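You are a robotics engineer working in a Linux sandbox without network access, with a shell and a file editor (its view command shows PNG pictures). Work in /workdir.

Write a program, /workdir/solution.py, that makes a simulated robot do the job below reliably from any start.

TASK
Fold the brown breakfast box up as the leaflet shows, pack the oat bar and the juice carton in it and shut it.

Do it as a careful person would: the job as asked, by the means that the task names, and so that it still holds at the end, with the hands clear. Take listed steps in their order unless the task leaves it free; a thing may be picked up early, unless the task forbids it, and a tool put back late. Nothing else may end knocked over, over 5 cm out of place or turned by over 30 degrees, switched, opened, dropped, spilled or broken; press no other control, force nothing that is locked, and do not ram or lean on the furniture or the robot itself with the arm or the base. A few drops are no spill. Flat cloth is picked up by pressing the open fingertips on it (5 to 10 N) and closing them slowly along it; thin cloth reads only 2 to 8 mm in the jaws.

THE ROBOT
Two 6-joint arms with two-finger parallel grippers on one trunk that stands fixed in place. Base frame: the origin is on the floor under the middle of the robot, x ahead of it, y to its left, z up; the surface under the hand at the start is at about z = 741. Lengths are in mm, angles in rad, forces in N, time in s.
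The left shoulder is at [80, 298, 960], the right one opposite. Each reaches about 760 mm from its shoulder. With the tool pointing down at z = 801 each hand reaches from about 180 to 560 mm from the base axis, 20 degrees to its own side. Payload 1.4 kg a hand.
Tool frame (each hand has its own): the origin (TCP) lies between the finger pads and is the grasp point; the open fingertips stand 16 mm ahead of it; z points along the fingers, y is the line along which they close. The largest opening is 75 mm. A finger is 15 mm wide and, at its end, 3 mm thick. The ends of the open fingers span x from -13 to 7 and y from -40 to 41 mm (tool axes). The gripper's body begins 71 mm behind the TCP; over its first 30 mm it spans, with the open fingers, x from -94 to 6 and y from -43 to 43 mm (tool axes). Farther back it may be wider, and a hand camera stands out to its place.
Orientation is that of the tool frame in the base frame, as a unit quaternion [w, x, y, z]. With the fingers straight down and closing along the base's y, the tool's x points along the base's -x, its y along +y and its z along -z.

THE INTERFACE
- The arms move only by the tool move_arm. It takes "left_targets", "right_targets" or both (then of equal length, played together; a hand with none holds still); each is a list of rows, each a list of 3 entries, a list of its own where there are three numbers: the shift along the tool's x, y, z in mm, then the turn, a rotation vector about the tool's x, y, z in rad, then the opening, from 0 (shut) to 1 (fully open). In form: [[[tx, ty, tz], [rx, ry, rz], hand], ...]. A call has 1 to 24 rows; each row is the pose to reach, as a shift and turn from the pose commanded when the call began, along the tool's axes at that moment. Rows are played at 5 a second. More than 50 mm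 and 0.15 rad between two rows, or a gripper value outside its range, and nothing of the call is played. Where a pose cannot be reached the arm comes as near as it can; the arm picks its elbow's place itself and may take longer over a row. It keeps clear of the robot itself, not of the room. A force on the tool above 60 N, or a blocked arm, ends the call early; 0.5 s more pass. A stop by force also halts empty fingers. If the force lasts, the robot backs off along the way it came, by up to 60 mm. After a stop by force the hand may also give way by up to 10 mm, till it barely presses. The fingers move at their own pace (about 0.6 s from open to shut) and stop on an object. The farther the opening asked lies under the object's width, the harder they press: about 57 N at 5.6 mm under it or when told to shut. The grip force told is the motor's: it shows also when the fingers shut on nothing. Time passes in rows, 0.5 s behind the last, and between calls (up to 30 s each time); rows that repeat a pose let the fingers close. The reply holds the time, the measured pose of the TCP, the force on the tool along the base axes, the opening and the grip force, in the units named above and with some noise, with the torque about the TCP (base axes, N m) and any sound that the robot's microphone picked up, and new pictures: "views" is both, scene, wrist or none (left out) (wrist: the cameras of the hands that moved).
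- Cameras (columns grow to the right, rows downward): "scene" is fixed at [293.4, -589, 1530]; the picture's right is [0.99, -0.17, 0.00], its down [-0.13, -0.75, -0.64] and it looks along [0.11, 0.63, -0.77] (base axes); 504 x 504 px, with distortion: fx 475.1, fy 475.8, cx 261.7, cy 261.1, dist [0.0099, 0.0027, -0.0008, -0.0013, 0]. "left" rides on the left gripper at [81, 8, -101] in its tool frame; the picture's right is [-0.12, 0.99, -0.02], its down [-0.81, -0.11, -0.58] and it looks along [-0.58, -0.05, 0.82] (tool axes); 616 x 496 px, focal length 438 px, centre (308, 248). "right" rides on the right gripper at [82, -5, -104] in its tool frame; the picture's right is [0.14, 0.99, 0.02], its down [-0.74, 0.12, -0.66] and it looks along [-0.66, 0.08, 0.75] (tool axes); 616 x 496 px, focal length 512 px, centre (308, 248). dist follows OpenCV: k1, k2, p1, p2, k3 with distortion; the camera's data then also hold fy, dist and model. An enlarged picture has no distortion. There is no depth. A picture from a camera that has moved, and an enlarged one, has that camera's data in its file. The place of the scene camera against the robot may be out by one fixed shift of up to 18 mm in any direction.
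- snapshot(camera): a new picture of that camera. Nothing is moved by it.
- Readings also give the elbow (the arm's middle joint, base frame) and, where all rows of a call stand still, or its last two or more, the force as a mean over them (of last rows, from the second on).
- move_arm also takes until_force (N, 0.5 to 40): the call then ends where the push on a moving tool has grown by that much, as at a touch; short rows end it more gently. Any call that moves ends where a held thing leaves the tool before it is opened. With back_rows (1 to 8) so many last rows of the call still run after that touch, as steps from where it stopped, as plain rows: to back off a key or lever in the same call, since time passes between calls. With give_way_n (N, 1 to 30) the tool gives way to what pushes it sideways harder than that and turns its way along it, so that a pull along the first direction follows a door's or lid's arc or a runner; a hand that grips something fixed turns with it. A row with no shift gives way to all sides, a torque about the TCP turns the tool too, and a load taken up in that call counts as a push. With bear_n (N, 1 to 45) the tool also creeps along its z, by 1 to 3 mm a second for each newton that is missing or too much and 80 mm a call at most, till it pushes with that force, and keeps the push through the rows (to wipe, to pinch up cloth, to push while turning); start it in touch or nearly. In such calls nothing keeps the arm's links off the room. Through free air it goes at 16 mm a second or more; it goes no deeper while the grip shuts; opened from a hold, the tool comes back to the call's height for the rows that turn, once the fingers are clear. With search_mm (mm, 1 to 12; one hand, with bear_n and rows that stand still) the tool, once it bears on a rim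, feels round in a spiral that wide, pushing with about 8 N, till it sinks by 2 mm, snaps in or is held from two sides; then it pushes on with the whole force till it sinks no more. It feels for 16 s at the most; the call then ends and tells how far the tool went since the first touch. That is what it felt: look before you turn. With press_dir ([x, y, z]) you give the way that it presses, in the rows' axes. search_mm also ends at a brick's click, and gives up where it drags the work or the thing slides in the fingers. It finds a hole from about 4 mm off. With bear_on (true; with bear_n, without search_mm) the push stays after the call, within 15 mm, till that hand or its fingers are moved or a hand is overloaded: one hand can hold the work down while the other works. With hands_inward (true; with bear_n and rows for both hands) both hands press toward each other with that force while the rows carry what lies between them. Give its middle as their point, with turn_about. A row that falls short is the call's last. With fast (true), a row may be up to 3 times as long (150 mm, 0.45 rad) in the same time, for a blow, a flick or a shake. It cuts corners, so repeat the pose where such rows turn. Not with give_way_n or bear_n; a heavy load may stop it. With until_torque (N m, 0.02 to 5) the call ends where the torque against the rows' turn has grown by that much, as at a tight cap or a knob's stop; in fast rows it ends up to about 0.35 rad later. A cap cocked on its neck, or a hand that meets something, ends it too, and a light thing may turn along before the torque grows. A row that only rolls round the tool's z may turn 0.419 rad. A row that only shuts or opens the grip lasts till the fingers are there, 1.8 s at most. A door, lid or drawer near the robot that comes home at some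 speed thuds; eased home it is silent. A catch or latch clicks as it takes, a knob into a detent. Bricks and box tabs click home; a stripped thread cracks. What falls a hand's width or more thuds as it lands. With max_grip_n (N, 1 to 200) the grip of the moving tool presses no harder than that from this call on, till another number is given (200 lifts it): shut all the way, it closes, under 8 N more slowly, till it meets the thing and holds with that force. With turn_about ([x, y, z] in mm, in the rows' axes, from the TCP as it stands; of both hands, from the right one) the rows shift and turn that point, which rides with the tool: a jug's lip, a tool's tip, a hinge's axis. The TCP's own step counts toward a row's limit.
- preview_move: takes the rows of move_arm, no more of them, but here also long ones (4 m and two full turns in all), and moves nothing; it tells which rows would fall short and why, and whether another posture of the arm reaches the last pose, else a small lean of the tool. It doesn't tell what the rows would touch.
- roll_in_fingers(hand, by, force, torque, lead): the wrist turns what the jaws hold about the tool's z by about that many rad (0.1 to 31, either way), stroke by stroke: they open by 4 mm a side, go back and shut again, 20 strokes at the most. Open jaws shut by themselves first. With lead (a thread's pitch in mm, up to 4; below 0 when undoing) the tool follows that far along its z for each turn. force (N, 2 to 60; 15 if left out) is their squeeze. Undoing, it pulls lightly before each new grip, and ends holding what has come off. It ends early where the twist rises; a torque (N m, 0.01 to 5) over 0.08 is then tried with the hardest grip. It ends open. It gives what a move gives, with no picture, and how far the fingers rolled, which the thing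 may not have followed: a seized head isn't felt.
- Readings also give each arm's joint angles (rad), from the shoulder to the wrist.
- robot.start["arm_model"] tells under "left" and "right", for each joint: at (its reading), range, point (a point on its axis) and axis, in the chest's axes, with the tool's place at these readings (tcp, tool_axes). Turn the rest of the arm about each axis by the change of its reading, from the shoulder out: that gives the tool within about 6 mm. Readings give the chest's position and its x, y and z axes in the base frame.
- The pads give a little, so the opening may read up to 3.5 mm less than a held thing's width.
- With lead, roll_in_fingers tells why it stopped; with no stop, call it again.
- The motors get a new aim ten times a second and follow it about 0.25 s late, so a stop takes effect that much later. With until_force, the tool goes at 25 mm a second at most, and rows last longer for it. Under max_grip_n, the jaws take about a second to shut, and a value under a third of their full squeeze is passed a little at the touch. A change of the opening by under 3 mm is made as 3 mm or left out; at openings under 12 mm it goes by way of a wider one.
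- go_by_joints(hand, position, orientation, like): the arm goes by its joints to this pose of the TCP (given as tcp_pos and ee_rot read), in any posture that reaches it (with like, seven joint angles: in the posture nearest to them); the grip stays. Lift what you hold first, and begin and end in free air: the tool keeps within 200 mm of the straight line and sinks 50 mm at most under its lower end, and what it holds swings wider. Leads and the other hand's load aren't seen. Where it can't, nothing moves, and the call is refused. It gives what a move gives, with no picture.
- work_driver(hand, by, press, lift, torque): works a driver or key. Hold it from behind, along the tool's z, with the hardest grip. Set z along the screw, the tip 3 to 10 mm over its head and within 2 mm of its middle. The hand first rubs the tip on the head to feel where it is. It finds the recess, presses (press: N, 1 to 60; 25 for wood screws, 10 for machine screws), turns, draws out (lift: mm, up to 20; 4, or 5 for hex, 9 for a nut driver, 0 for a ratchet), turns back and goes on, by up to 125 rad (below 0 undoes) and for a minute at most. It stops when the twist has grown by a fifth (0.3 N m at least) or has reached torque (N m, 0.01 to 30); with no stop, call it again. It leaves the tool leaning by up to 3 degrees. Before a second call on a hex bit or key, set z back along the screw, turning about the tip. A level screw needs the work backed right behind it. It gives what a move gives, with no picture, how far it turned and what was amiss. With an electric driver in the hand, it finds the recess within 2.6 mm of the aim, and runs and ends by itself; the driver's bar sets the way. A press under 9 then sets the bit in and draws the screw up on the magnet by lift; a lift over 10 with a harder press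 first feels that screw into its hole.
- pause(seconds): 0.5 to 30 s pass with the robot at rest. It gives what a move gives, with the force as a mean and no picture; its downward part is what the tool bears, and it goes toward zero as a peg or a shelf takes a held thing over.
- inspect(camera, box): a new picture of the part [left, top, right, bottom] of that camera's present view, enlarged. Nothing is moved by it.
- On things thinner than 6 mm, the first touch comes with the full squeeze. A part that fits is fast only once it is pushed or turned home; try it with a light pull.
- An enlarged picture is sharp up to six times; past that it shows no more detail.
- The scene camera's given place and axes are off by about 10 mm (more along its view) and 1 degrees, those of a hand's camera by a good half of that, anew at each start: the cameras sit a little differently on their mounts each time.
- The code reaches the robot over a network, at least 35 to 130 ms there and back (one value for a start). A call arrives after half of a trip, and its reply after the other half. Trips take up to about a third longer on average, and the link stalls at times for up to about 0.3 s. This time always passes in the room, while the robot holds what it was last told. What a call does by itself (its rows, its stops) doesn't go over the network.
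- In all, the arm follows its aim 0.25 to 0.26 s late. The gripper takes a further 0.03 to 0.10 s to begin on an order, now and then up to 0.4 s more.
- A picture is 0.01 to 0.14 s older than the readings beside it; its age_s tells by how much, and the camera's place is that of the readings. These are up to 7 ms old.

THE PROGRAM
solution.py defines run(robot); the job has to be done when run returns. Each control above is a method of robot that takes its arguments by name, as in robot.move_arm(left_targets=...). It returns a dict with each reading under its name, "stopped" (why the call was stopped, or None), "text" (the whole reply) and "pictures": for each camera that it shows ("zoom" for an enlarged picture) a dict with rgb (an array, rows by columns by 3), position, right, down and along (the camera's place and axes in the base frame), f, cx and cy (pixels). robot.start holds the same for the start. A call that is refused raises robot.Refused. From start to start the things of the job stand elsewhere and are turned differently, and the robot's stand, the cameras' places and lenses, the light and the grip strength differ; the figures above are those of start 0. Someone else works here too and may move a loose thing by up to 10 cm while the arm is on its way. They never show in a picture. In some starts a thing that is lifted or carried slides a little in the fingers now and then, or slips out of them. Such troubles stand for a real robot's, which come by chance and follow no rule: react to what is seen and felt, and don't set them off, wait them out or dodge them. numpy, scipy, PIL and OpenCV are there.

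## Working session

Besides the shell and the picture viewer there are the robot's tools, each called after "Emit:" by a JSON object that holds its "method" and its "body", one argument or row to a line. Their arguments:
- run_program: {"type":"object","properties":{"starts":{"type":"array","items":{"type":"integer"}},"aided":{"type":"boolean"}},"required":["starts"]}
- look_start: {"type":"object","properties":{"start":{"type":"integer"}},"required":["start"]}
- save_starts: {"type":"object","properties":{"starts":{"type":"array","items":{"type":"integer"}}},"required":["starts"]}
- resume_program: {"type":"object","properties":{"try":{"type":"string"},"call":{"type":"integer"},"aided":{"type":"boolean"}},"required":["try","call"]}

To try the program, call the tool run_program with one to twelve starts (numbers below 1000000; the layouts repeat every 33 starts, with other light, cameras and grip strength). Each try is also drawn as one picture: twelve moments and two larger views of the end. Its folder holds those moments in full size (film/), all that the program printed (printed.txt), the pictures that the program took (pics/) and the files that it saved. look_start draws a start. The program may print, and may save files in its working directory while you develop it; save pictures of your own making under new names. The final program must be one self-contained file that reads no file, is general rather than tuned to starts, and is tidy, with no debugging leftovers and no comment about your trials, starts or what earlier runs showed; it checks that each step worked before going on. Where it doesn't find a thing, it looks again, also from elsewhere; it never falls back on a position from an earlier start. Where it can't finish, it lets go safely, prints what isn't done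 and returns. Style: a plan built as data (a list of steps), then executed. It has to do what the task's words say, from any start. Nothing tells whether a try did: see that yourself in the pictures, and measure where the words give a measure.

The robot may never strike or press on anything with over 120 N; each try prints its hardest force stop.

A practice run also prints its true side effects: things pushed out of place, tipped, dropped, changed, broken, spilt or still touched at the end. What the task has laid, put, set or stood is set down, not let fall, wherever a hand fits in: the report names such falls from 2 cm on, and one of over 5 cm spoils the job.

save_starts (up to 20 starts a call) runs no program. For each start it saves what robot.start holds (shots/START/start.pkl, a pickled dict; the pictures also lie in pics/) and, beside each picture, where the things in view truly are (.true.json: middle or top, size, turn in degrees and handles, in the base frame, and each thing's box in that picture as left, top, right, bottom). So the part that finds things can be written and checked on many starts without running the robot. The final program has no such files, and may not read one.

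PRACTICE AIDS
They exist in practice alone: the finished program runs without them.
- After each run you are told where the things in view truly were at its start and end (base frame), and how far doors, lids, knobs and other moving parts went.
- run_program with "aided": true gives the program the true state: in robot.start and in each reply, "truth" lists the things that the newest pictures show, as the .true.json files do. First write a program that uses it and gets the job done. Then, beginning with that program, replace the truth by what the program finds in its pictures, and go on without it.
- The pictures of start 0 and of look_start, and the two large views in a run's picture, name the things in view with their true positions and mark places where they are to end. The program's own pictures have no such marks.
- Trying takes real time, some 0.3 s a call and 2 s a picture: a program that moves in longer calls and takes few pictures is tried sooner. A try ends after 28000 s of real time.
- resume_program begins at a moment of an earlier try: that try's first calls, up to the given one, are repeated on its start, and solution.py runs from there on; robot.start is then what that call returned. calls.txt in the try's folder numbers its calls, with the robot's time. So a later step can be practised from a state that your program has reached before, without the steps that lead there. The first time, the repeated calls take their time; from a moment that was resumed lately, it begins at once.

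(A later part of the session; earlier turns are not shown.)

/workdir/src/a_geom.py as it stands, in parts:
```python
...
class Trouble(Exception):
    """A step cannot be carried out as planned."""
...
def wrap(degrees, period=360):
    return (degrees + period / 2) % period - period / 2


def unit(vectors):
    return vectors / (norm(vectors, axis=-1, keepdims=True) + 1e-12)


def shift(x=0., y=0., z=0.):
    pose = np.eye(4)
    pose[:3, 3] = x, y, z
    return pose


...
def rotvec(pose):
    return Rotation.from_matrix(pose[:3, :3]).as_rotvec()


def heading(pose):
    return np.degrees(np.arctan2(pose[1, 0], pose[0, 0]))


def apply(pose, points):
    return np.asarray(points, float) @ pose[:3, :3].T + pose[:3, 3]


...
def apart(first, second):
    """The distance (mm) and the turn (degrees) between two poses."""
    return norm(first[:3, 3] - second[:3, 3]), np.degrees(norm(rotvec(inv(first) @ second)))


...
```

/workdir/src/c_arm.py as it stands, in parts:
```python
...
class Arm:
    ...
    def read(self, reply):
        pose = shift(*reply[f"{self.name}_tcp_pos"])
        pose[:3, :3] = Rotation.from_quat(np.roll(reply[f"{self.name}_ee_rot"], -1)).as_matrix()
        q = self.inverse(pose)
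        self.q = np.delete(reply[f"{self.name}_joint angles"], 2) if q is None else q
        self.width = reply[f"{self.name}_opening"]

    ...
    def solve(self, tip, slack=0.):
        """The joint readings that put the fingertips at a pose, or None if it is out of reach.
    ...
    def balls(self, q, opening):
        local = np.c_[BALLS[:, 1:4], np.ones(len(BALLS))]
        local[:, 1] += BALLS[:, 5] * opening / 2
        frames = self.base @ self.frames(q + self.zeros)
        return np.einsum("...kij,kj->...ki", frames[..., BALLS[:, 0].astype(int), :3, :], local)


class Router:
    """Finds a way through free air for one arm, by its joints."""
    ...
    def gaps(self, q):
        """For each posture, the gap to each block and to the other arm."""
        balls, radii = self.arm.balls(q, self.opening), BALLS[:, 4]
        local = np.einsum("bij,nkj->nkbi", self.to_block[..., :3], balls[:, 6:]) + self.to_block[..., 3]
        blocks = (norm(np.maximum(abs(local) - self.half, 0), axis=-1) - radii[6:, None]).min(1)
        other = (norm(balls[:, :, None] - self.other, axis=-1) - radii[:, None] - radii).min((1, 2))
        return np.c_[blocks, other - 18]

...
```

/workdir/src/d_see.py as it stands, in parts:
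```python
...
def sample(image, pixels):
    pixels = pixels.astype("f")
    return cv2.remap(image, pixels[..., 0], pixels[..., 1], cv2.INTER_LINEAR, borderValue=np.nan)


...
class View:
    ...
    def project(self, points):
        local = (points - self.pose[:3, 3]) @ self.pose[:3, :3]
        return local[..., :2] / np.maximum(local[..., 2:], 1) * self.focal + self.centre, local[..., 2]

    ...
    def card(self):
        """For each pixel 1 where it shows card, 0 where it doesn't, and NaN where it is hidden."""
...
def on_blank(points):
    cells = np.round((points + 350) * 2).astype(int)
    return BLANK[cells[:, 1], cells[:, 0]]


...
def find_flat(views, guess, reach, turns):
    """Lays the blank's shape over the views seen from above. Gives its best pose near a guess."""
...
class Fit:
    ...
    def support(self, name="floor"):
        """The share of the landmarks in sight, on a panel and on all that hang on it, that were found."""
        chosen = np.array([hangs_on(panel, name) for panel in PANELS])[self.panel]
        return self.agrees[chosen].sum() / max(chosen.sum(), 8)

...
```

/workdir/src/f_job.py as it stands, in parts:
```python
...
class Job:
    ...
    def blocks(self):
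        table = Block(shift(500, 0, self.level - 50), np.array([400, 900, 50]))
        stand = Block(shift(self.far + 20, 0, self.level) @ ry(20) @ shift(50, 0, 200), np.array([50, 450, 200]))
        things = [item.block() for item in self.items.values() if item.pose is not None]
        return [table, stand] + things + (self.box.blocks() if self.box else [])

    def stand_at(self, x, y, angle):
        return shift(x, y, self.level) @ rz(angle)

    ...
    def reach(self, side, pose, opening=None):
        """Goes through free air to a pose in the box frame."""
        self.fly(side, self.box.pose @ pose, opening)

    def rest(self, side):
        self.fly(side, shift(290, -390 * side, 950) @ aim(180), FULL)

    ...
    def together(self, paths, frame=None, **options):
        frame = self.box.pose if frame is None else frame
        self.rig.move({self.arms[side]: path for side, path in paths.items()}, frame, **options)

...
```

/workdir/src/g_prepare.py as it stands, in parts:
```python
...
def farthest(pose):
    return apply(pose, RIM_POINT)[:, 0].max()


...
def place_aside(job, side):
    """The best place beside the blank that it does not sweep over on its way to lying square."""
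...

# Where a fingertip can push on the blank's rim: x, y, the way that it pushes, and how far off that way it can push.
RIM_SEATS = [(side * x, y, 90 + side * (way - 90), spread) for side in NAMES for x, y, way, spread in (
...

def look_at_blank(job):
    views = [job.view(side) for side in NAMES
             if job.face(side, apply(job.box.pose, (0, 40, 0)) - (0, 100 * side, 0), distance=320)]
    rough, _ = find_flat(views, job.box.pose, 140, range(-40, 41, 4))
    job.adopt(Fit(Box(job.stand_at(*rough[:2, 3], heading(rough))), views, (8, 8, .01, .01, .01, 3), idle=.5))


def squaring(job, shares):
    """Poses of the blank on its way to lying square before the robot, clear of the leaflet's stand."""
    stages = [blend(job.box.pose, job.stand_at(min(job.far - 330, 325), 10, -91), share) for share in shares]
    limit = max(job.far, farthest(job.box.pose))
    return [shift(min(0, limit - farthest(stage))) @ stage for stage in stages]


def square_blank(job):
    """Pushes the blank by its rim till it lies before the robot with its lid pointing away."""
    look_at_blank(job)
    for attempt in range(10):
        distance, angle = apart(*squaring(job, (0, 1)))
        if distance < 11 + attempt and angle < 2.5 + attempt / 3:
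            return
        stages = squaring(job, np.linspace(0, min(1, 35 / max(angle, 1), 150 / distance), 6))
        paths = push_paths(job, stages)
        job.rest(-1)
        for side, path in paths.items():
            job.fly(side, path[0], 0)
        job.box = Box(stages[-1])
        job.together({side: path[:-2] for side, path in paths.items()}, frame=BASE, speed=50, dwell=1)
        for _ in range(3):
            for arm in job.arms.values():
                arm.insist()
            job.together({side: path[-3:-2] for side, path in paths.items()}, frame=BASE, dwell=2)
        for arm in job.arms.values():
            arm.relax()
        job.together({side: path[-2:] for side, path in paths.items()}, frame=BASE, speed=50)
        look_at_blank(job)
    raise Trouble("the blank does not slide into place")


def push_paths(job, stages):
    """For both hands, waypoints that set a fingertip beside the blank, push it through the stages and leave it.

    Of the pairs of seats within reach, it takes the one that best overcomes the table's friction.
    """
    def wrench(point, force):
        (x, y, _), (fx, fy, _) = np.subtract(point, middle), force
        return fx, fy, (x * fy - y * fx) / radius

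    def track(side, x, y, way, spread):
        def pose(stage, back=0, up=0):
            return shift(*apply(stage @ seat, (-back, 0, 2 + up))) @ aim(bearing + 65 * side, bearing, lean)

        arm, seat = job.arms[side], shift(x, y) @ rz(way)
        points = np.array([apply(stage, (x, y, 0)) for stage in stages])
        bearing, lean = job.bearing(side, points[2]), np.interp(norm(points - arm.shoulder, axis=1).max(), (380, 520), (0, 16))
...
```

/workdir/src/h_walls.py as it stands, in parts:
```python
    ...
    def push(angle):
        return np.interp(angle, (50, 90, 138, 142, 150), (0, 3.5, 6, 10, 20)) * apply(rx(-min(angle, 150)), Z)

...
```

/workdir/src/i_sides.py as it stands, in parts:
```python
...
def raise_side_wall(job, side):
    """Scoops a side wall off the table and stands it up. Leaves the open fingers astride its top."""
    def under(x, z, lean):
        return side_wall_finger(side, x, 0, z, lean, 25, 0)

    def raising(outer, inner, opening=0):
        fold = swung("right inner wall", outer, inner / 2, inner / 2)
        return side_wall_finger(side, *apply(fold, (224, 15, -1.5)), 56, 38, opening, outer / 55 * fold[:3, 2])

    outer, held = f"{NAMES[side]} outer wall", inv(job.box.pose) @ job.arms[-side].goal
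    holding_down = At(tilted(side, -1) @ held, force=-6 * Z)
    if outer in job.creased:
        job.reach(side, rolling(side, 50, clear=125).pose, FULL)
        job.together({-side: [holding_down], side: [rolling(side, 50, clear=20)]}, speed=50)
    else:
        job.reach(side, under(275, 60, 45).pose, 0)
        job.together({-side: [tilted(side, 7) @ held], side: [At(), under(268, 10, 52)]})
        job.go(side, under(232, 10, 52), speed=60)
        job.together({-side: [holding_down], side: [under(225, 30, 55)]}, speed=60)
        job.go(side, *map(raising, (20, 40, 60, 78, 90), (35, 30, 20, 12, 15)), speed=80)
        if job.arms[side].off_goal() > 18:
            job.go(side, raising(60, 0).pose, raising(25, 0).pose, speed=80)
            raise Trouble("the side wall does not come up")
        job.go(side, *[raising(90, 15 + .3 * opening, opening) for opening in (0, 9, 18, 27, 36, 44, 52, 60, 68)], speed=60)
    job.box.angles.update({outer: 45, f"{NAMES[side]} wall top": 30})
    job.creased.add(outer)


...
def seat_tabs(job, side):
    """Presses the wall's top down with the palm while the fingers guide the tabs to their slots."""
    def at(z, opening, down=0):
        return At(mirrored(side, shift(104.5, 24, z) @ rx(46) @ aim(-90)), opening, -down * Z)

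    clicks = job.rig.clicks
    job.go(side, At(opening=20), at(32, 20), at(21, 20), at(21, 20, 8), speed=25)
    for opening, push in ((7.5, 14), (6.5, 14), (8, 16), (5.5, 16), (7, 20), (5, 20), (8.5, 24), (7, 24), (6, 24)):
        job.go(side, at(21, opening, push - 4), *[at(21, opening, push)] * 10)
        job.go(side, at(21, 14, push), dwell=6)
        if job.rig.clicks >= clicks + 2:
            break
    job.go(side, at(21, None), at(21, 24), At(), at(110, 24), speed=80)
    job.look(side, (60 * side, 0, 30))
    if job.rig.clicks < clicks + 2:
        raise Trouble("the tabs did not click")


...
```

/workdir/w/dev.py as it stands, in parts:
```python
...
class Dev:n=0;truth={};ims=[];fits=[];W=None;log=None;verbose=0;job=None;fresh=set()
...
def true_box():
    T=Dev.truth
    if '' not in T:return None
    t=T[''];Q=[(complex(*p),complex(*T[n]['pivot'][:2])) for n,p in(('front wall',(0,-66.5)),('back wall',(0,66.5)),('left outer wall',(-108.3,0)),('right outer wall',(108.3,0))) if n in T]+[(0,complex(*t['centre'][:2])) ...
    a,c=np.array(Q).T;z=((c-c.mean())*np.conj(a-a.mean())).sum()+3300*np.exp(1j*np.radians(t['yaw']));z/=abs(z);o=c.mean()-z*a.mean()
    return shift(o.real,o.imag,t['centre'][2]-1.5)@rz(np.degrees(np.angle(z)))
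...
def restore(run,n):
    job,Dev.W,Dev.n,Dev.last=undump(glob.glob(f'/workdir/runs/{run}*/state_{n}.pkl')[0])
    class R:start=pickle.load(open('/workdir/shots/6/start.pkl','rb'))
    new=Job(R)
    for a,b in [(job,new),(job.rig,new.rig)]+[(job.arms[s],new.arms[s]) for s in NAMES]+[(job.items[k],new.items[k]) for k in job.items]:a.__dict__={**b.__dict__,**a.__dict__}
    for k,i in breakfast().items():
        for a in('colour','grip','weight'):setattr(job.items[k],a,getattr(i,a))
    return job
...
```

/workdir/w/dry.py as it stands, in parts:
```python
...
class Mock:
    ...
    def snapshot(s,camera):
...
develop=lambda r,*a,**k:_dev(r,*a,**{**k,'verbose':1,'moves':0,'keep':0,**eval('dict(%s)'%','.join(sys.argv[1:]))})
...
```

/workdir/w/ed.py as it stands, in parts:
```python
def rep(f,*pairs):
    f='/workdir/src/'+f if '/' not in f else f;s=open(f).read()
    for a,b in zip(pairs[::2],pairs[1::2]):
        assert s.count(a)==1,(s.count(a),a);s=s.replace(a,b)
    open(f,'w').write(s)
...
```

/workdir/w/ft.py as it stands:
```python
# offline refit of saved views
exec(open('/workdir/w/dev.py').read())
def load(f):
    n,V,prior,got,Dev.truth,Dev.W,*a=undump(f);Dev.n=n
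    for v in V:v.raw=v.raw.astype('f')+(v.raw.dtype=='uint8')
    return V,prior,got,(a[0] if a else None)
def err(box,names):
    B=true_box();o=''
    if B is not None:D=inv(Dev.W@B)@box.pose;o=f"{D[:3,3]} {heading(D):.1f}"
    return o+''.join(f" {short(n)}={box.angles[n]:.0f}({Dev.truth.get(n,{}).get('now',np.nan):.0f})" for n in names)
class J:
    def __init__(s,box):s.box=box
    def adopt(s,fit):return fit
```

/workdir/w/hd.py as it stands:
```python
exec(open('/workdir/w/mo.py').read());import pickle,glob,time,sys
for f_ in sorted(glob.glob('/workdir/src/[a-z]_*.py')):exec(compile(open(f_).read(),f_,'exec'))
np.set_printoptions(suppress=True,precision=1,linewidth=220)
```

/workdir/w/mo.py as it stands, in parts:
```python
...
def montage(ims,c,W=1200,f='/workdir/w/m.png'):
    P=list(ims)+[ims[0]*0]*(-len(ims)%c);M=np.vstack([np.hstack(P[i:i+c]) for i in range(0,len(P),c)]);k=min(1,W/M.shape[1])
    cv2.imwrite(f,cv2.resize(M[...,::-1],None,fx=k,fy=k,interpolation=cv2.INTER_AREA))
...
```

```bash
cd /workdir && sed -n 36,104p src/d_see.py; cat > w/t4.py <<'E'
exec(open('/workdir/w/ft.py').read())
V,prior,got,a=load('/workdir/runs/108_start7/fit147.pkl')
r,s=find_flat(V,prior.pose,140,range(-40,41,4));print(s,err(Box(r),[]))
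B=Dev.W@true_box();r,s=find_flat(V,B,10,range(-4,5,4));print(s,err(Box(r),[]))
montage([np.dstack([np.nan_to_num(v.card(),nan=.3)*255]*3).astype('uint8')[::-1,::-1] for v in V]+[v.raw.astype('uint8')[::-1,::-1] for v in V],2,900,'/workdir/w/m.png')
E
python w/t4.py
```

```text
    def learn_white(self, views):
        """Takes the table's colour for grey, or the fingers' where the table is burnt out."""
        table = np.vstack([view.raw[::4, ::4][~view.hidden[::4, ::4]] for view in views])
        warmth = np.log(table[:, 0] / table[:, 2])
        table = table[abs(warmth - np.percentile(warmth, 20)) < .08]
        if np.mean(table.max(1) > 250) > .8:
            table = np.vstack([view.raw[view.hidden][::16] for view in views])
        self.white = np.median(table[table.max(1) <= 250], 0)


class View:
    """One picture of a hand's camera, with the pixels marked that the robot itself hides."""

    def __init__(self, camera, picture, other):
        arm = camera.arm
        q = arm.inverse(camera_pose(picture) @ inv(camera.on_tool))
        self.camera, self.q = camera, arm.q if q is None else q
        self.command, self.motion, self.wrench = arm.command, arm.motion, arm.wrench
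        self.pose = camera.pose(self)
        self.focal, self.centre = picture["f"], np.array([picture["cx"], picture["cy"]]) - .5
        self.raw = cv2.GaussianBlur(picture["rgb"].astype("f"), (0, 0), .7) + 1
        hidden = np.zeros(self.raw.shape[:2], "uint8")
        tool = self.pose @ inv(camera.on_tool @ arm.mount)
        hulls = [list(itertools.product((-94, 12), (-60, 60), (-68, -85)))]
        for jaw, pair in itertools.product((1, -1), zip(FINGER_SECTIONS, FINGER_SECTIONS[1:])):
            hulls.append([(x, jaw * (arm.width / 2 + y), z) for z, back, thick in pair
                          for x in (back, 7) for y in (-1, thick)])
        for hull in hulls:
            pixels = self.project(apply(tool, hull))[0].clip(-5000, 5000)
            cv2.fillConvexPoly(hidden, cv2.convexHull(pixels.astype("int32")), 1)
        for pixel, depth, radius in zip(*self.project(other.balls(other.q, other.width)), BALLS[:, 4]):
            if depth > radius and abs(pixel).max() < 2000:
                cv2.circle(hidden, pixel.astype(int), int(1.15 * radius * self.focal / depth), 1, -1)
        self.hidden = cv2.dilate(hidden, np.ones((13, 13))) > 0

    def moved(self, change):
        view = copy.copy(self)
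        view.pose = self.pose @ change
        return view

    def project(self, points):
        local = (points - self.pose[:3, 3]) @ self.pose[:3, :3]
        return local[..., :2] / np.maximum(local[..., 2:], 1) * self.focal + self.centre, local[..., 2]

    def rays(self, pixels):
        return np.c_[(pixels - self.centre) / self.focal, np.ones(len(pixels))] @ self.pose[:3, :3].T

    def on_level(self, pixels, height):
        rays = self.rays(pixels)
        return self.pose[:3, 3] + rays * ((height - self.pose[2, 3]) / np.minimum(rays[:, 2:], -.01))

    def card(self):
        """For each pixel 1 where it shows card, 0 where it doesn't, and NaN where it is hidden."""
        red, green, blue = cv2.split(self.raw / self.camera.white)
        warmth = np.log(red / blue)
        card = (warmth / CARD_WARMTH - .5) * 1.6 + .5
        burnt = (self.raw[..., 0] > 251) * np.minimum((253 - self.raw[..., 2]) / 16, warmth / .07)
        card = np.maximum(card, burnt).clip(0, 1) * (red > .95 * green).astype("f")
        card[self.hidden | (self.raw.max(-1) < 14)] = np.nan
        return card

    def darkness(self):
        """How much darker each pixel is than the ground around it, as on slots and cut edges."""
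        grey = cv2.GaussianBlur(self.raw[..., 1], (0, 0), .8)
        dark = 1 - grey / cv2.morphologyEx(grey, cv2.MORPH_CLOSE, np.ones((17, 17)))
        dark[self.hidden] = np.nan
        return dark

0.7737172 [-40.8 -25.2  -1. ] -13.6
0.74981195 [-10. -10.   0.] -4.0
```

View /workdir/w/m.png

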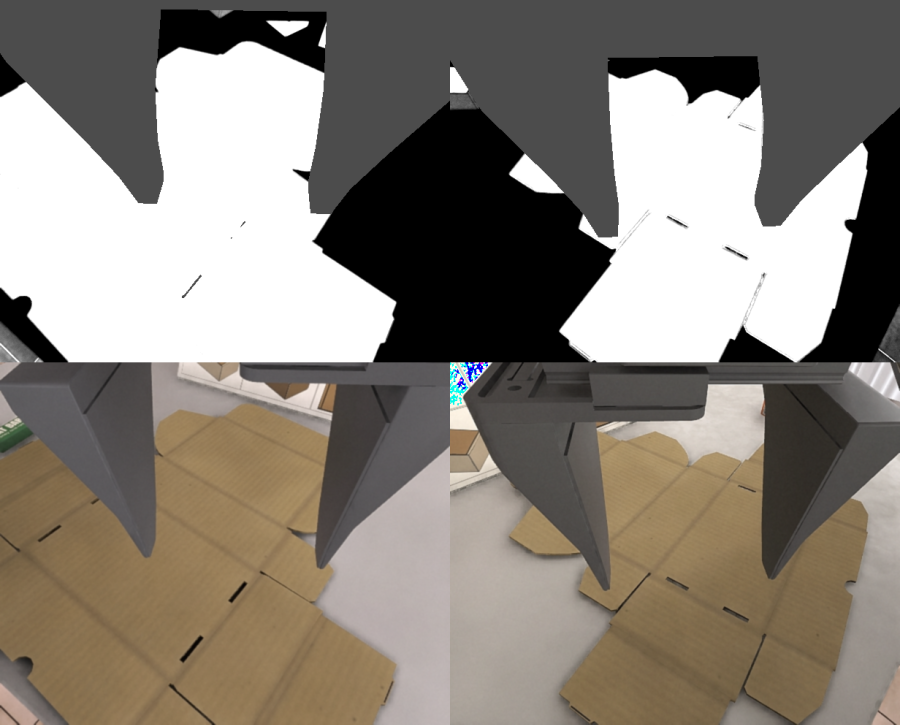

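```bash
cd /workdir && cat > w/t4.py <<'E'
exec(open('/workdir/w/ft.py').read())
V,prior,got,a=load('/workdir/runs/108_start7/fit147.pkl')
B=Dev.W@true_box()
for v in V:
    r,s=find_flat([v],prior.pose,140,range(-40,41,4));print(s,err(Box(r),[]))
    f=Fit(Box(B),[v],(8,8,.01,.01,.01,3),idle=.5);print(f.support(),err(f.box,[]))
axis=np.arange(-490,491,2);g=apply(B,np.dstack([*np.meshgrid(axis,axis),np.full((len(axis),)*2,3.)]))
votes=np.array([sample(v.card(),v.project(g)[0])-.5 for v in V]);votes=np.nansum(votes,0)/np.maximum(np.isfinite(votes).sum(0),1)
im=np.dstack([(votes+.5)*255]*3).astype('uint8');im[...,0]=on_blank(apply(inv(B),g).reshape(-1,3)).reshape(votes.shape)*255
cv2.imwrite('/workdir/w/m.png',im)
E
python w/t4.py
```

```text
0.7875392 [-73.4 -12.4  -1. ] -21.6
0.06779661016949153 [ 0.4 -1.  -0. ] -1.3
0.5974512 [ 1.8  0.9 -1. ] -1.6
0.9968454258675079 [-0.2 -1.4  0. ] -0.0Traceback (most recent call last):
  File "/workdir/w/t4.py", line 9, in <module>
    im=np.dstack([(votes+.5)*255]*3).astype('uint8');im[...,0]=on_blank(apply(inv(B),g).reshape(-1,3)).reshape(votes.shape)*255
                                                               ~~~~~~~~^^^^^^^^^^^^^^^^^^^^^^^^^^^^^^^
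  File "/workdir/src/d_see.py", line 116, in on_blank
    return BLANK[cells[:, 1], cells[:, 0]]
           ~~~~~^^^^^^^^^^^^^^^^^^^^^^^^^^
IndexError: index 1400 is out of bounds for axis 0 with size 1400
```

View /workdir/w/m.png

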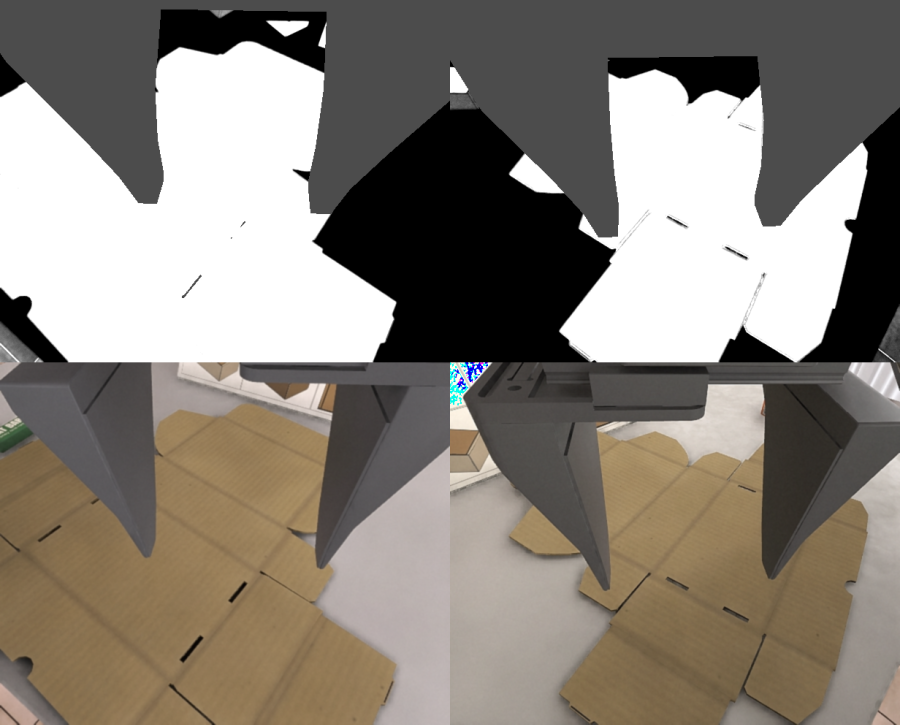

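```bash
cd /workdir && cat > solution.py <<'E'
exec(open('/workdir/w/dev.py').read())
def run(robot):
    r=robot.snapshot(camera='left');a=r['pictures']['left']['rgb']
    for t in r['truth']:
        if t['name'] in('brown breakfast box','brown breakfast box left back ear','brown breakfast box left lid wing'):print(t['name'],t['centre'],t.get('tilt'),t.get('now'))
    z=robot.inspect(camera='scene',box=[170,90,370,290])['pictures']['zoom']['rgb']
    montage([a[::-1,::-1],cv2.resize(z,(616,496))],2,1000,'/workdir/w/m.png')
E
```

```text
(no output)
```

Emit:
{"method": "resume_program", "body": {
  "try": "108_start7",
  "call": 143,
  "aided": true
}}

```text
start 7: the program ran to its end; ended at 318 s after 2 calls; force stops 0; side effects: togo left back ear is still touched; togo left side is still touched; picture: runs/109_start7/film.png
truly, at the start (base frame, mm): brown breakfast box middle [358.0, 55.0, 732.0], turned -47.0 degrees; oat bar middle [328.0, 465.0, 740.0], turned 43.0 degrees; brown breakfast box inside top [361.0, 58.0, 734.0], turned -47.0 degrees; brown breakfast box front wall middle [284.0, -13.0, 732.0], turned to 0.0 degrees (shut 90.0, open 0.0); brown breakfast box right front ear middle [376.0, -112.0, 732.0], turned to -0.0 degrees (shut 90.0, open 0.0); brown breakfast box right outer wall middle [455.0, -50.0, 732.0], turned to 0.0 degrees (shut 90.0, open 0.0); brown breakfast box right wall top middle [481.0, -78.0, 732.0], turned to 0.0 degrees (shut 90.0, open 0.0); brown breakfast box right inner wall middle [506.0, -105.0, 732.0], turned to 0.0 degrees (shut 90.0, open 0.0); brown breakfast box left front ear middle [194.0, 87.0, 732.0], turned to -0.0 degrees (shut 90.0, open 0.0); brown breakfast box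 back wall middle [433.0, 124.0, 732.0], turned to -0.0 degrees (shut 90.0, open 0.0); brown breakfast box right back ear middle [523.0, 23.0, 732.0], turned to 0.0 degrees (shut 90.0, open 0.0); brown breakfast box left outer wall middle [261.0, 160.0, 732.0], turned to 0.0 degrees (shut 90.0, open 0.0); brown breakfast box left wall top middle [236.0, 188.0, 732.0], turned to 0.0 degrees (shut 90.0, open 0.0); brown breakfast box left back ear middle [340.0, 222.0, 732.0], turned to 0.0 degrees (shut 90.0, open 0.0); brown breakfast box left inner wall middle [211.0, 216.0, 732.0], turned to 0.0 degrees (shut 90.0, open 0.0); brown breakfast box left lid wing middle [423.0, 282.0, 732.0], turned to 0.0 degrees (shut 90.0, open 0.0)
truly, at the end (base frame, mm): brown breakfast box middle [334.0, 10.0, 746.0], turned -88.0 degrees; oat bar middle [392.0, 367.0, 740.0], turned 11.0 degrees; juice carton middle [573.0, -338.0, 746.0], turned 86.0 degrees; brown breakfast box left back ear middle [429.0, 148.0, 758.0], turned to 1.9 degrees (shut 90.0, open 0.0); brown breakfast box left wall top middle [328.0, 190.0, 761.0], turned to 0.0 degrees (shut 90.0, open 0.0); brown breakfast box right inner wall middle [342.0, -208.0, 733.0], turned to 0.5 degrees (shut 90.0, open 0.0); brown breakfast box left outer wall middle [329.0, 152.0, 758.0], turned to 0.5 degrees (shut 90.0, open 0.0); brown breakfast box left inner wall middle [327.0, 227.0, 765.0], turned to 0.0 degrees (shut 90.0, open 0.0); brown breakfast box right wall top middle [341.0, -171.0, 734.0], turned to 0.7 degrees (shut 90.0, open 0.0); brown breakfast box right outer wall middle [339.0, -133.0, 736.0], turned to 2.0 degrees (shut 90.0, open 0.0); brown breakfast box left lid wing middle [531.0,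 140.0, 755.0], turned to 0.0 degrees (shut 90.0, open 0.0); brown breakfast box right front ear middle [239.0, -128.0, 736.0], turned to 0.2 degrees (shut 90.0, open 0.0); brown breakfast box left front ear middle [230.0, 141.0, 757.0], turned to 0.0 degrees (shut 90.0, open 0.0); brown breakfast box back wall middle [435.0, 13.0, 746.0], turned to -0.6 degrees (shut 90.0, open 0.0); brown breakfast box right back ear middle [439.0, -121.0, 735.0], turned to 0.2 degrees (shut 90.0, open 0.0); brown breakfast box lid middle [535.0, 17.0, 745.0], turned to 0.3 degrees (shut 90.0, open 0.0)
truly, parts that move: brown breakfast box front wall turns from 90 (shut) to 0 (open) degrees: 0 at the start, 0 to 0 on the way, -0 at the end; brown breakfast box right front ear turns from 90 (shut) to 0 (open) degrees: -0 at the start, -0 to 0.2 on the way, 0.2 at the end; brown breakfast box right outer wall turns from 90 (shut) to 0 (open) degrees: 0 at the start, 0 to 2 on the way, 2 at the end; brown breakfast box right wall top turns from 90 (shut) to 0 (open) degrees: 0 at the start, 0 to 0.7 on the way, 0.7 at the end; brown breakfast box right inner wall turns from 90 (shut) to 0 (open) degrees: 0 at the start, -0.1 to 0.5 on the way, 0.5 at the end; brown breakfast box left front ear turns from 90 (shut) to 0 (open) degrees: -0 at the start, -0 to -0 on the way, 0 at the end; brown breakfast box back wall turns from 90 (shut) to 0 (open) degrees: -0 at the start, -0.7 to -0 on the way, -0.6 at the end; brown breakfast box right back ear turns from 90 (shut) to 0 (open) degrees: 0 at the start, 0 to 0.2 on the way, 0.2 at the end
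brown breakfast box [334.0, 10.0, 746.0] 5 None
brown breakfast box left back ear [429.0, 148.0, 758.0] None 1.9
brown breakfast box left lid wing [531.0, 140.0, 755.0] None 0.0
```

View /workdir/w/m.png

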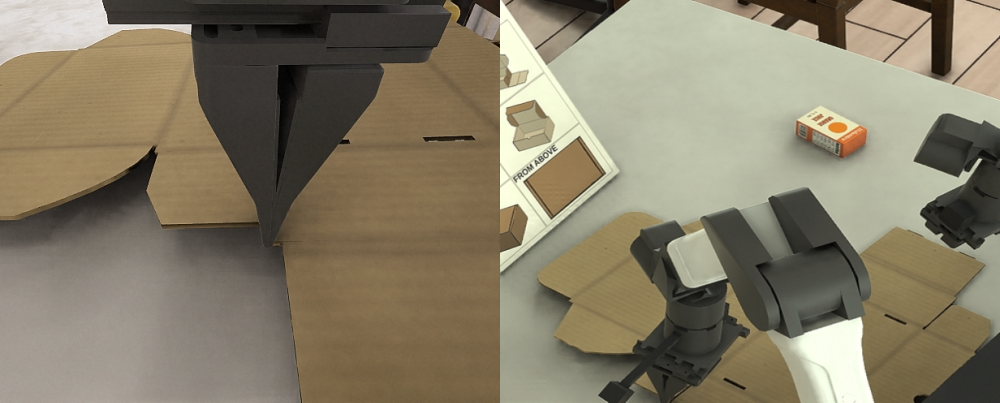

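```bash
cd /workdir && mkdir -p bak/s7 && cp src/*.py bak/s7/ && cat w/ed.py && cat > /tmp/e.py <<'E'
exec(open('/workdir/w/ed.py').read())
s=open('/workdir/src/g_prepare.py').read()
i=s.index("# Where a fingertip can push on the blank's rim")
j=s.index("def look_at_blank")
k=s.index("def square_blank")
s=s[:i]+'''# Where a fingertip can move the blank: x, y, the way that it pushes, and how far off that way it can push.
TOP_SEATS = [(x, y, 0, 120) for y, row in ((-95, (-70, 0, 70)), (0, (-215, -140, 140, 215)), (100, (-70, 0, 70)),
                                           (205, (-120, 0, 120)), (290, (0,))) for x in row]
RIM_SEATS = [(side * x, y, 90 + side * (way - 90), spread) for side in NAMES for x, y, way, spread in (
    (70, -139, 90, 18), (171, -105, 180, 18), (171, -72, 135, 58), (232, -65, 92, 18), (254, 0, 180, 18),
    (232, 65, -92, 18), (171, 72, -135, 58), (161, 215, 180, 18), (96, 264, -145, 50), (50, 332, -90, 18))]


'''+s[j:k]+'''def square_blank(job):
    """Slides the blank till it lies before the robot with its lid pointing away.

    Two fingertips press on top of it. Where they slip on the card, they push on its rim instead.
    """
    def travelled(start, end):
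        return (apply(end, RIM_POINT) - apply(start, RIM_POINT)).ravel()

    look_at_blank(job)
    on_top, overshoot = True, 1.1
    for attempt in range(12):
        distance, angle = apart(*squaring(job, (0, 1)))
        if distance < 10 + attempt and angle < 2.5 + attempt / 3:
            return
        stages = squaring(job, np.linspace(0, min(overshoot, 40 / max(angle, 1), 170 / distance), 6))
        paths = slide_paths(job, stages, on_top)
        job.rest(-1)
        for side, path in paths.items():
            job.fly(side, path[0], 0)
        job.box = Box(stages[4])
        job.together(paths, frame=BASE, speed=55)
        look_at_blank(job)
        meant, made = travelled(stages[0], stages[-1]), travelled(stages[0], job.box.pose)
        followed = made @ meant / (meant @ meant)
        if followed < .4 and abs(meant).max() > 35:
            on_top, overshoot = not on_top, 1.1
        else:
            overshoot = 1 / np.clip(followed, .5, 1)
    raise Trouble("the blank does not slide into place")


def slide_paths(job, stages, on_top):
    """For both hands, waypoints that set a fingertip on or beside the blank, take it through the stages and leave it.

    Of the pairs of seats within reach, it takes the one that best overcomes the table's friction.
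    """
    def wrench(point, force):
        (x, y, _), (fx, fy, _) = np.subtract(point, middle), force
        return fx, fy, (x * fy - y * fx) / radius

    def track(side, x, y, way, spread):
        def pose(stage, back=0, up=0):
            return shift(*apply(stage @ shift(x, y) @ rz(way), (-back, 0, height + up))) @ aim(yaw, bearing, lean)

        arm, points = job.arms[side], np.array([apply(stage, (x, y, 0)) for stage in stages])
        bearing, lean = job.bearing(side, points[2]), np.interp(norm(points - arm.shoulder, axis=1).max(), (380, 520), (0, 20))
        yaw = bearing + 65 * side
        if not on_top:  # fingers that lie along a slit of the rim wedge in it
            yaw += np.clip(wrap(heading(stages[3]) + 90 - yaw, 180), -45, 45)
        poses = [pose(stages[0], run_up), *map(pose, stages)]
        postures = [arm.solve(each, SLACK) for each in poses]
        if any(q is None for q in postures) or points[:, 0].min() < job.near:
            return None
        if Router(arm, job.arms[-side], obstacles, 0).gaps(np.array(postures))[:, :-1].min() < 25:
            return None
        drags = unit(np.diff(np.vstack([2 * points[0] - points[1], points]), axis=0))
        inward = drags @ apply(rz(bearing), X)  # friction lifts a finger that is drawn in, and presses down one that is pushed out
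        presses = np.full(len(drags), 7) if on_top else 1.7 + inward
        sliding = [At(each, force=pull * drag - press * Z) for each, drag, press in zip(poses[1:], drags, presses)]
        path = [pose(stages[0], run_up, 25), poses[0], At(poses[0], force=-presses[0] * Z), *sliding, sliding[-1],
                At(poses[-1], force=-presses[-1] * Z), pose(stages[-1], run_up), pose(stages[-1], run_up, 28)]
        strain = max(norm(point[:2] - (400, stage[1, 3] * .6 - 190 * side)) for point, stage in zip(points, stages))
        pushes = [wrench((x, y, 0), apply(rz(way + off), X)) for off in (-spread, 0, spread)]
        return path, strain + 150 * (not on_top) * max(0, -inward.min()), pushes, arm.balls(np.array(postures), 0)

    def cost(pair):
        _, strains, pushes, (right, left) = zip(*pair)
        gap = (norm(right[:, :, None] - left[:, None], axis=-1) - BALLS[:, 4:5] - BALLS[:, 4]).min()
        lack = np.mean([nnls(np.vstack(pushes).T, need)[1] for need in needs])
        return sum(strains) + 100 * max(0, 55 - gap) + 2500 * lack

    seats, height, run_up, pull = (TOP_SEATS, 5, 0, 3.2) if on_top else (RIM_SEATS, 2, 18, 2)
    middle, radius, obstacles = np.array([0, 65, 0]), 150, job.blocks()[1:-len(PANELS)]
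    steps = [inv(before) @ after for before, after in zip(stages[::2], stages[1::2])]
    needs = [unit(apply(step, middle) - middle + radius * rotvec(step)) for step in steps]
    pairs = list(itertools.product(*(filter(None, [track(side, *seat) for seat in seats]) for side in NAMES)))
    if not pairs:
        raise Trouble("the blank is out of reach")
    return {side: path for side, (path, *_) in zip(NAMES, min(pairs, key=cost))}
'''
open('/workdir/src/g_prepare.py','w').write(s)
E
python /tmp/e.py && cat > w/t3.py <<'E'
exec(open('/workdir/w/ft.py').read());import json
job=restore('101_start5',117)
for top in(1,0):
  for n in range(20):
    T=[k for f in glob.glob(f'/workdir/shots/{n}/pics/*.true.json') for k in (lambda d:d if isinstance(d,list) else d.get('things',d))(json.load(open(f)))]
    t=[k for k in T if k['name']=='brown breakfast box']
    if not t:print(n,'?');continue
    t=t[0];p=job.stand_at(*t['centre'][:2],t['yaw']);job.box=Box(p);job.near,job.far=apply(p,RIM_POINT)[:,0].min()+10,max(farthest(p)+8,630)
    for s,i in zip((-1,1),job.items.values()):i.pose=place_aside(job,s)
    o=f"{n} {t['yaw']:.0f} near {job.near:.0f}"
    for k in range(4):
        d,an=apart(*squaring(job,(0,1)))
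        if d<11 and an<2.5:break
        st=squaring(job,np.linspace(0,min(1,40/max(an,1),170/d),6));t0=time.time()
        try:pa=slide_paths(job,st,top)
        except Trouble as e:o+=str(e);break
        L=[apply(inv(st[0]),pa[s][3].pose[:3,3])[:2].round().astype(int) for s in NAMES];S=[[r for r in RIM_SEATS+TOP_SEATS if r[:2]==tuple(l)][0] for l in L]
        A=np.array([(cos(w+f),sin(w+f),(x*sin(w+f)-(y-65)*cos(w+f))/150) for x,y,w,sp in S for f in(-sp,0,sp)]).T;m=np.array([0,65,0])
        r=[nnls(A,unit(apply(e,m)-m+150*rotvec(e)))[1] for e in[inv(a)@b for a,b in zip(st[::2],st[1::2])]]
        o+=f' | {L[0]}{L[1]} {np.mean(r):.1f}';job.box=Box(st[-1])
    print(re.sub(' +',' ',o))
E
python w/t3.py; grep -n "insist\|relax" src/*.py
```

```text
def rep(f,*pairs):
    f='/workdir/src/'+f if '/' not in f else f;s=open(f).read()
    for a,b in zip(pairs[::2],pairs[1::2]):
        assert s.count(a)==1,(s.count(a),a);s=s.replace(a,b)
    open(f,'w').write(s)
def redef(f,text):
    """replace (or append) the top-level defs/classes, or indented methods, given in text"""
    import re
    f='/workdir/src/'+f if '/' not in f else f;s=open(f).read();text=text.strip('\n');ind=re.match(' *',text).group()
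    for part in re.split(r'\n\n+(?=%s(?:def|class) )'%ind,text):
        head=re.match(r' *(def|class) \w+',part).group();m=list(re.finditer(r'^%s\b.*\n(?:\n*%s .*\n)*'%(head,ind),s,re.M));assert len(m)<2,head
        if m:s=s[:m[0].start()]+part.rstrip('\n')+'\n'+s[m[0].end():]
        else:s+=('\n' if ind else '\n\n')+part.rstrip('\n')+'\n'
    open(f,'w').write(s)
0 -146 near 187 | [120 205][-70 -95] 0.0 | [215 0][-215 0] 0.0
1 -158 near 162 | [120 205][-70 -95] 0.0 | [ 70 100][-215 0] 0.0
2 -68 near 261 | [215 0][-215 0] 0.0
3 -139 near 202 | [120 205][-140 0] 0.0 | [215 0][-215 0] 0.0
4 -95 near 188 | [140 0][-215 0] 0.0
5 -116 near 128 | [ 70 100][-215 0] 0.0
6 -86 near 273 | [215 0][-215 0] 0.0
7 -47 near 154 | [215 0][-70 100] 0.0 | [215 0][-215 0] 0.0
8 -149 near 133 | [120 205][-140 0] 0.0 | [ 70 100][-215 0] 0.0
9 -131 near 248 | [215 0][-140 0] 0.0
10 -31 near 141 | [140 0][-120 205] 0.0 | [215 0][-70 100] 0.0
11 -69 near 265 | [215 0][-215 0] 0.0
12 -89 near 266 | [215 0][-215 0] 0.0
13 -90 near 227 | [215 0][-215 0] 0.0
14 -78 near 248 | [215 0][-215 0] 0.0
15 -135 near 228 | [140 0][-140 0] 0.0 | [215 0][-215 0] 0.0
16 -90 near 214 | [215 0][-215 0] 0.0
17 -92 near 174 | [140 0][-215 0] 0.0
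18 -102 near 212 | [215 0][-215 0] 0.0
19 -72 near 181 | [215 0][-140 0] 0.0
0 -146 near 187 | [171 72][-171 -72] 0.0 | [171 72][-171 72] 0.0
1 -158 near 162 | [161 215][-171 -72] 0.0 | [171 72][-171 72] 0.0
2 -68 near 261 | [254 0][-171 72] 0.0
3 -139 near 202 | [171 72][-171 72] 0.0 | [171 72][-171 72] 0.0
4 -95 near 188 | [171 72][-232 65] 0.0
5 -116 near 128 | [171 72][-171 72] 0.0
6 -86 near 273 | [232 65][-171 72] 0.0
7 -47 near 154 | [254 0][-171 72] 0.0 | [171 72][-171 72] 0.0
8 -149 near 133 | [161 215][-171 72] 0.0 | [171 72][-171 72] 0.0
9 -131 near 248 | [171 72][-254 0] 0.0
10 -31 near 141 | [254 0][-161 215] 0.0 | [171 72][-171 72] 0.0
11 -69 near 265 | [254 0][-171 72] 0.0
12 -89 near 266 | [232 65][-171 72] 0.0
13 -90 near 227 | [171 72][-171 72] 0.0
14 -78 near 248 | [254 0][-171 72] 0.0
15 -135 near 228 | [171 72][-254 0] 0.0 | [171 72][-171 72] 0.0
16 -90 near 214 | [171 72][-232 65] 0.0
17 -92 near 174 | [171 72][-171 72] 0.0
18 -102 near 212 | [171 72][-171 72] 0.0
19 -72 near 181 | [171 72][-171 72] 0.0
src/c_arm.py:150:    def insist(self, share=.7):
src/c_arm.py:154:    def relax(self):
src/h_walls.py:88:    job.arms[-1].insist(1)
src/k_lid.py:127:            arm.insist()
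src/k_lid.py:146:        arm.relax()
```

```bash
cd /workdir && cat > /tmp/e.py <<'E'
exec(open('/workdir/w/ed.py').read())
rep('i_sides.py','''    clicks = job.rig.clicks
''','','''        if job.rig.clicks >= clicks + 2:''','''        if job.rig.clicks >= 2:''','''    if job.rig.clicks < clicks + 2:''','''    if job.rig.clicks < 2:''',
'''    else:
        job.reach(side, under(275, 60, 45).pose, 0)''','''    else:
        job.rig.clicks = 0  # the wall's two tabs may click home at any moment from here on
        job.reach(side, under(275, 60, 45).pose, 0)''')
E
python /tmp/e.py; cat > solution.py <<'E'
exec(open('/workdir/w/dev.py').read())
def run(robot):develop(robot)
E
timeout 500 python w/dry.py 2>&1 | tail -3; cat src/h_walls.py
```

```text
   # 506 0.81/1101 moved [ 0.  -0.3  0.4] 0.0  flap=90
== 506: end
done 66s


# ------------------------------------------------------------------- the front and back walls

def one_finger(point, orientation, toward, opening, force=(0, 0, 0)):
    """The waypoint that puts one fingertip at a point: of the two, the one that lies toward a direction."""
    jaw = np.sign(orientation[:3, 1] @ toward)
    return At(shift(*point) @ orientation @ shift(y=-jaw * opening / 2), opening, force)


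def edge_grip(x, y, wrist, camera):
    """A pinch on the flat blank, with the wrist and the camera toward two bearings at right angles."""
    return shift(x, y, THICK / 2) @ aim(camera, wrist, 90)


def tilted(side, angle):
    """Lifts one side of the box by turning it about the floor's other side."""
    return about((-108 * side, 0, 0), ry(-angle * side))


def flick_ear(job, push):
    """Lifts the right back ear off the table, by pushing a fingertip on its edge and drawing it up."""
    def at(point, force=(0, 0, 0)):
        return one_finger(point, aim(-90, 0, 10), X, 50, force)

    edge = np.array([167, 96, 0.])
    job.reach(1, at(edge + (5, 0, 30)).pose, 50)
    job.go(1, at(edge + (5, 0, 6)), at(edge + 4 * X, -1.5 * Z), *[at(edge, (-push, 0, up)) for up in (-2.5, -1, 0, 1)],
           speed=30)
    folds = [swung("right back ear", 0, angle) for angle in (12, 24, 36, 48, 60)]
    job.go(1, *[at(apply(fold, edge), fold[:3, :3] @ (-push, 0, 1)) for fold in folds],
           at(edge + (-15, 0, 55)), at(edge + (10, 0, 70)), speed=60)
    job.box.angles["right back ear"] = 20


def take_back_ear(job):
    """Pinches the right back ear while the left hand holds the blank down. Gives the grip on the flat wall."""
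    ear, angles = "right back ear", job.box.angles
    pin = shift(-40, 15, THICK) @ aim(200, 200, 20)
    job.reach(-1, shift(z=25) @ pin, FULL)
    job.go(-1, pin, At(force=-4 * Z), speed=60)
    for push in (5.5, 7, 8.5, 6.5, 8):
        if angles[ear] < 14 and angles["back wall"] < 15:
            job.go(-1, At(force=-4 * push * Z))
            flick_ear(job, push)
            job.look(1, (110, 60, 0), {ear: 15}, ways=[(-50, 0, 25)])
    if angles[ear] < 14 and angles["back wall"] < 15:
        raise Trouble("the ear does not come off the table")

    orientation, wall = aim(-90, 0, 45) @ ry(16), swung("back wall", angles["back wall"])
    points = [((185, 103, 35), 36), ((180, 103, 7), 36), ((148, 103, 7), 36)]
    points += [(apply(swung(ear, 0, angle), (105 + out, 103, 0)), opening)
               for out, angle, opening in ((42, 25, 36), (38, 45, 30), (16, 45, 20), (16, 45, 12))]
    path = [one_finger(point, orientation, X, opening) for point, opening in points]
    grip = shift(*apply(swung(ear, 0, 45), (121, 103, THICK / 2))) @ orientation
    job.reach(1, wall @ path[0].pose, 36)
    job.go(1, *path, At(grip, 0), frame=job.box.pose @ wall, speed=80, dwell=3)
    job.go(-1, At(), shift(z=40) @ pin)
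    angles[ear] = 45
    job.check_pinch(1)
    return grip


def raise_back_wall(job):
    """The right hand draws the back wall up by its ear; the left takes it over and keeps it upright."""
    def hold(angle, out=0):
        return swung("back wall", angle) @ edge_grip(-93, 123, 148, 58) @ shift(z=-out)

    job.look(1, (60, 40, 0), {"back wall": 3, "right back ear": 3})
    grip = take_back_ear(job)
    job.reach(-1, shift(-260, -30, 110) @ aim(-110))
    job.go(1, *[swung("back wall", angle) @ grip for angle in np.linspace(job.box.angles["back wall"], 73, 7)])
    job.box.angles["back wall"], job.box.pose = 71, job.stand_at(360, -25, -81)
    job.go(1, swung("back wall", 73) @ grip, speed=60)
    job.look(-1, (-70, 60, 30), {"back wall": 6, "lid": 2}, loose=(12, 12, 2, 2, 1, 4))

    angle = job.box.angles["back wall"]
    job.reach(-1, hold(angle, 80), 40)
    job.go(-1, hold(angle))
    job.pinch(-1)
    job.holder = -1
    job.let_go(1)
    job.together({-1: [hold(between) for between in np.linspace(angle, 94, 4)],
                  1: [shift(260, 0, 120) @ aim(-60, -20, 35)]})
    job.box.pose = job.stand_at(475, -15, -86)
    job.box.angles.update({"back wall": 94, "right back ear": 22})
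    job.go(-1, hold(94), speed=50)
    job.arms[-1].insist(1)
    job.go(-1, hold(94), At(force=-Z))
    job.look(1, (60, 0, 30), {"back wall": 3, "right back ear": 8})
    if job.box.angles["back wall"] < 85:
        raise Trouble("the back wall is not upright")


def raise_front_wall(job):
    """The left hand tips the box, so that the right can pinch the front ear and draw the wall up by it."""
    def grip(wall, ear, out=0):
        return swung("right front ear", wall, ear) @ edge_grip(127, -102.5, -42, -132) @ shift(z=-out)

    held, tilt, start = inv(job.box.pose) @ job.arms[-1].goal, tilted(1, 8), job.box.angles["front wall"]
    if start > 35:
        return
    scoop = grip(start, 40)
    job.reach(1, tilt @ shift(60, 0, 30) @ scoop, 50)
    job.together({-1: [tilt @ held], 1: [At(), tilt @ shift(50, 0, -14) @ scoop]})
    job.go(1, tilt @ shift(8, 0, -14) @ scoop, At(tilt @ shift(z=-6) @ scoop, 24), At(tilt @ scoop, 0), speed=50, dwell=3)
    job.together({-1: [At(held, force=-2 * Z)], 1: [grip(start, 52)]}, speed=60)
    job.check_pinch(1, -1)
    job.go(1, *[At(grip(wall, np.interp(wall, (0, 40, 80, 105), (52, 35, -10, -5))), force=-2 * Z)
                for wall in np.linspace(start, 105, 8)])
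    job.go(1, grip(80, 0), grip(60, 5), speed=80)
    job.let_go(1)
    job.box.angles.update({"front wall": 52, "right front ear": 0})
    job.look(1, (60, -30, 30), {"front wall": 10, "right front ear": 12})
    if job.box.angles["front wall"] < 35:
        raise Trouble("the front wall did not come up")


def crease_front_wall(job):
    """Presses the front wall far over, so that it stands upright when it has sprung back."""
    def pose(y, z, lean):
        return shift(-35, y, z) @ ry(12) @ aim(0, -90, lean)

    def on_wall(angle):
        return pose(*apply(swung("front wall", angle), (0, -122.5, -1.5))[1:], np.interp(angle, (40, 140), (25, 12)))

    def push(angle):
        return np.interp(angle, (50, 90, 138, 142, 150), (0, 3.5, 6, 10, 20)) * apply(rx(-min(angle, 150)), Z)

    def press(angles, speed):
        job.together({1: [At(on_wall(angle), force=push(angle)) for angle in angles],
                      -1: [At(force=(0, min(0, .5 - push(angle) @ (0, 1, .4 * (angle > 90))), -1)) for angle in angles]},
                     speed=speed)

    job.reach(1, pose(-135, 100, 15), 0)
    job.go(1, pose(-130, 25, 22))
    press((55, 65, 78, 90, 100, 110, 120, 130, 138), 60)
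    press((142, 150, 160), 40)
    job.rig.call("pause", seconds=15)
    press((130, 115), 50)
    job.together({1: [on_wall(angle) for angle in (100, 85, 70, 60)] + [pose(-110, 120, 15)], -1: [At(force=-Z)]}, speed=50)
    job.box.angles.update({"front wall": 89, "right front ear": -14, "left front ear": -18})
    job.look(1, (60, -30, 30), {"front wall": 7, "right front ear": 10, "left front ear": 5, "back wall": 2})
    if job.box.angles["front wall"] < 72:
        raise Trouble("the front wall does not stay upright")


def lean_back_wall(job, angle):
    """Sets the back wall to an angle, if the left hand holds it."""
    if job.holder == -1:
        held = inv(job.box.pose) @ job.arms[-1].goal
        job.go(-1, At(swung("back wall", angle - job.box.angles["back wall"]) @ held, force=-3 * Z), speed=20, dwell=2)
        job.box.angles["back wall"] = angle
```

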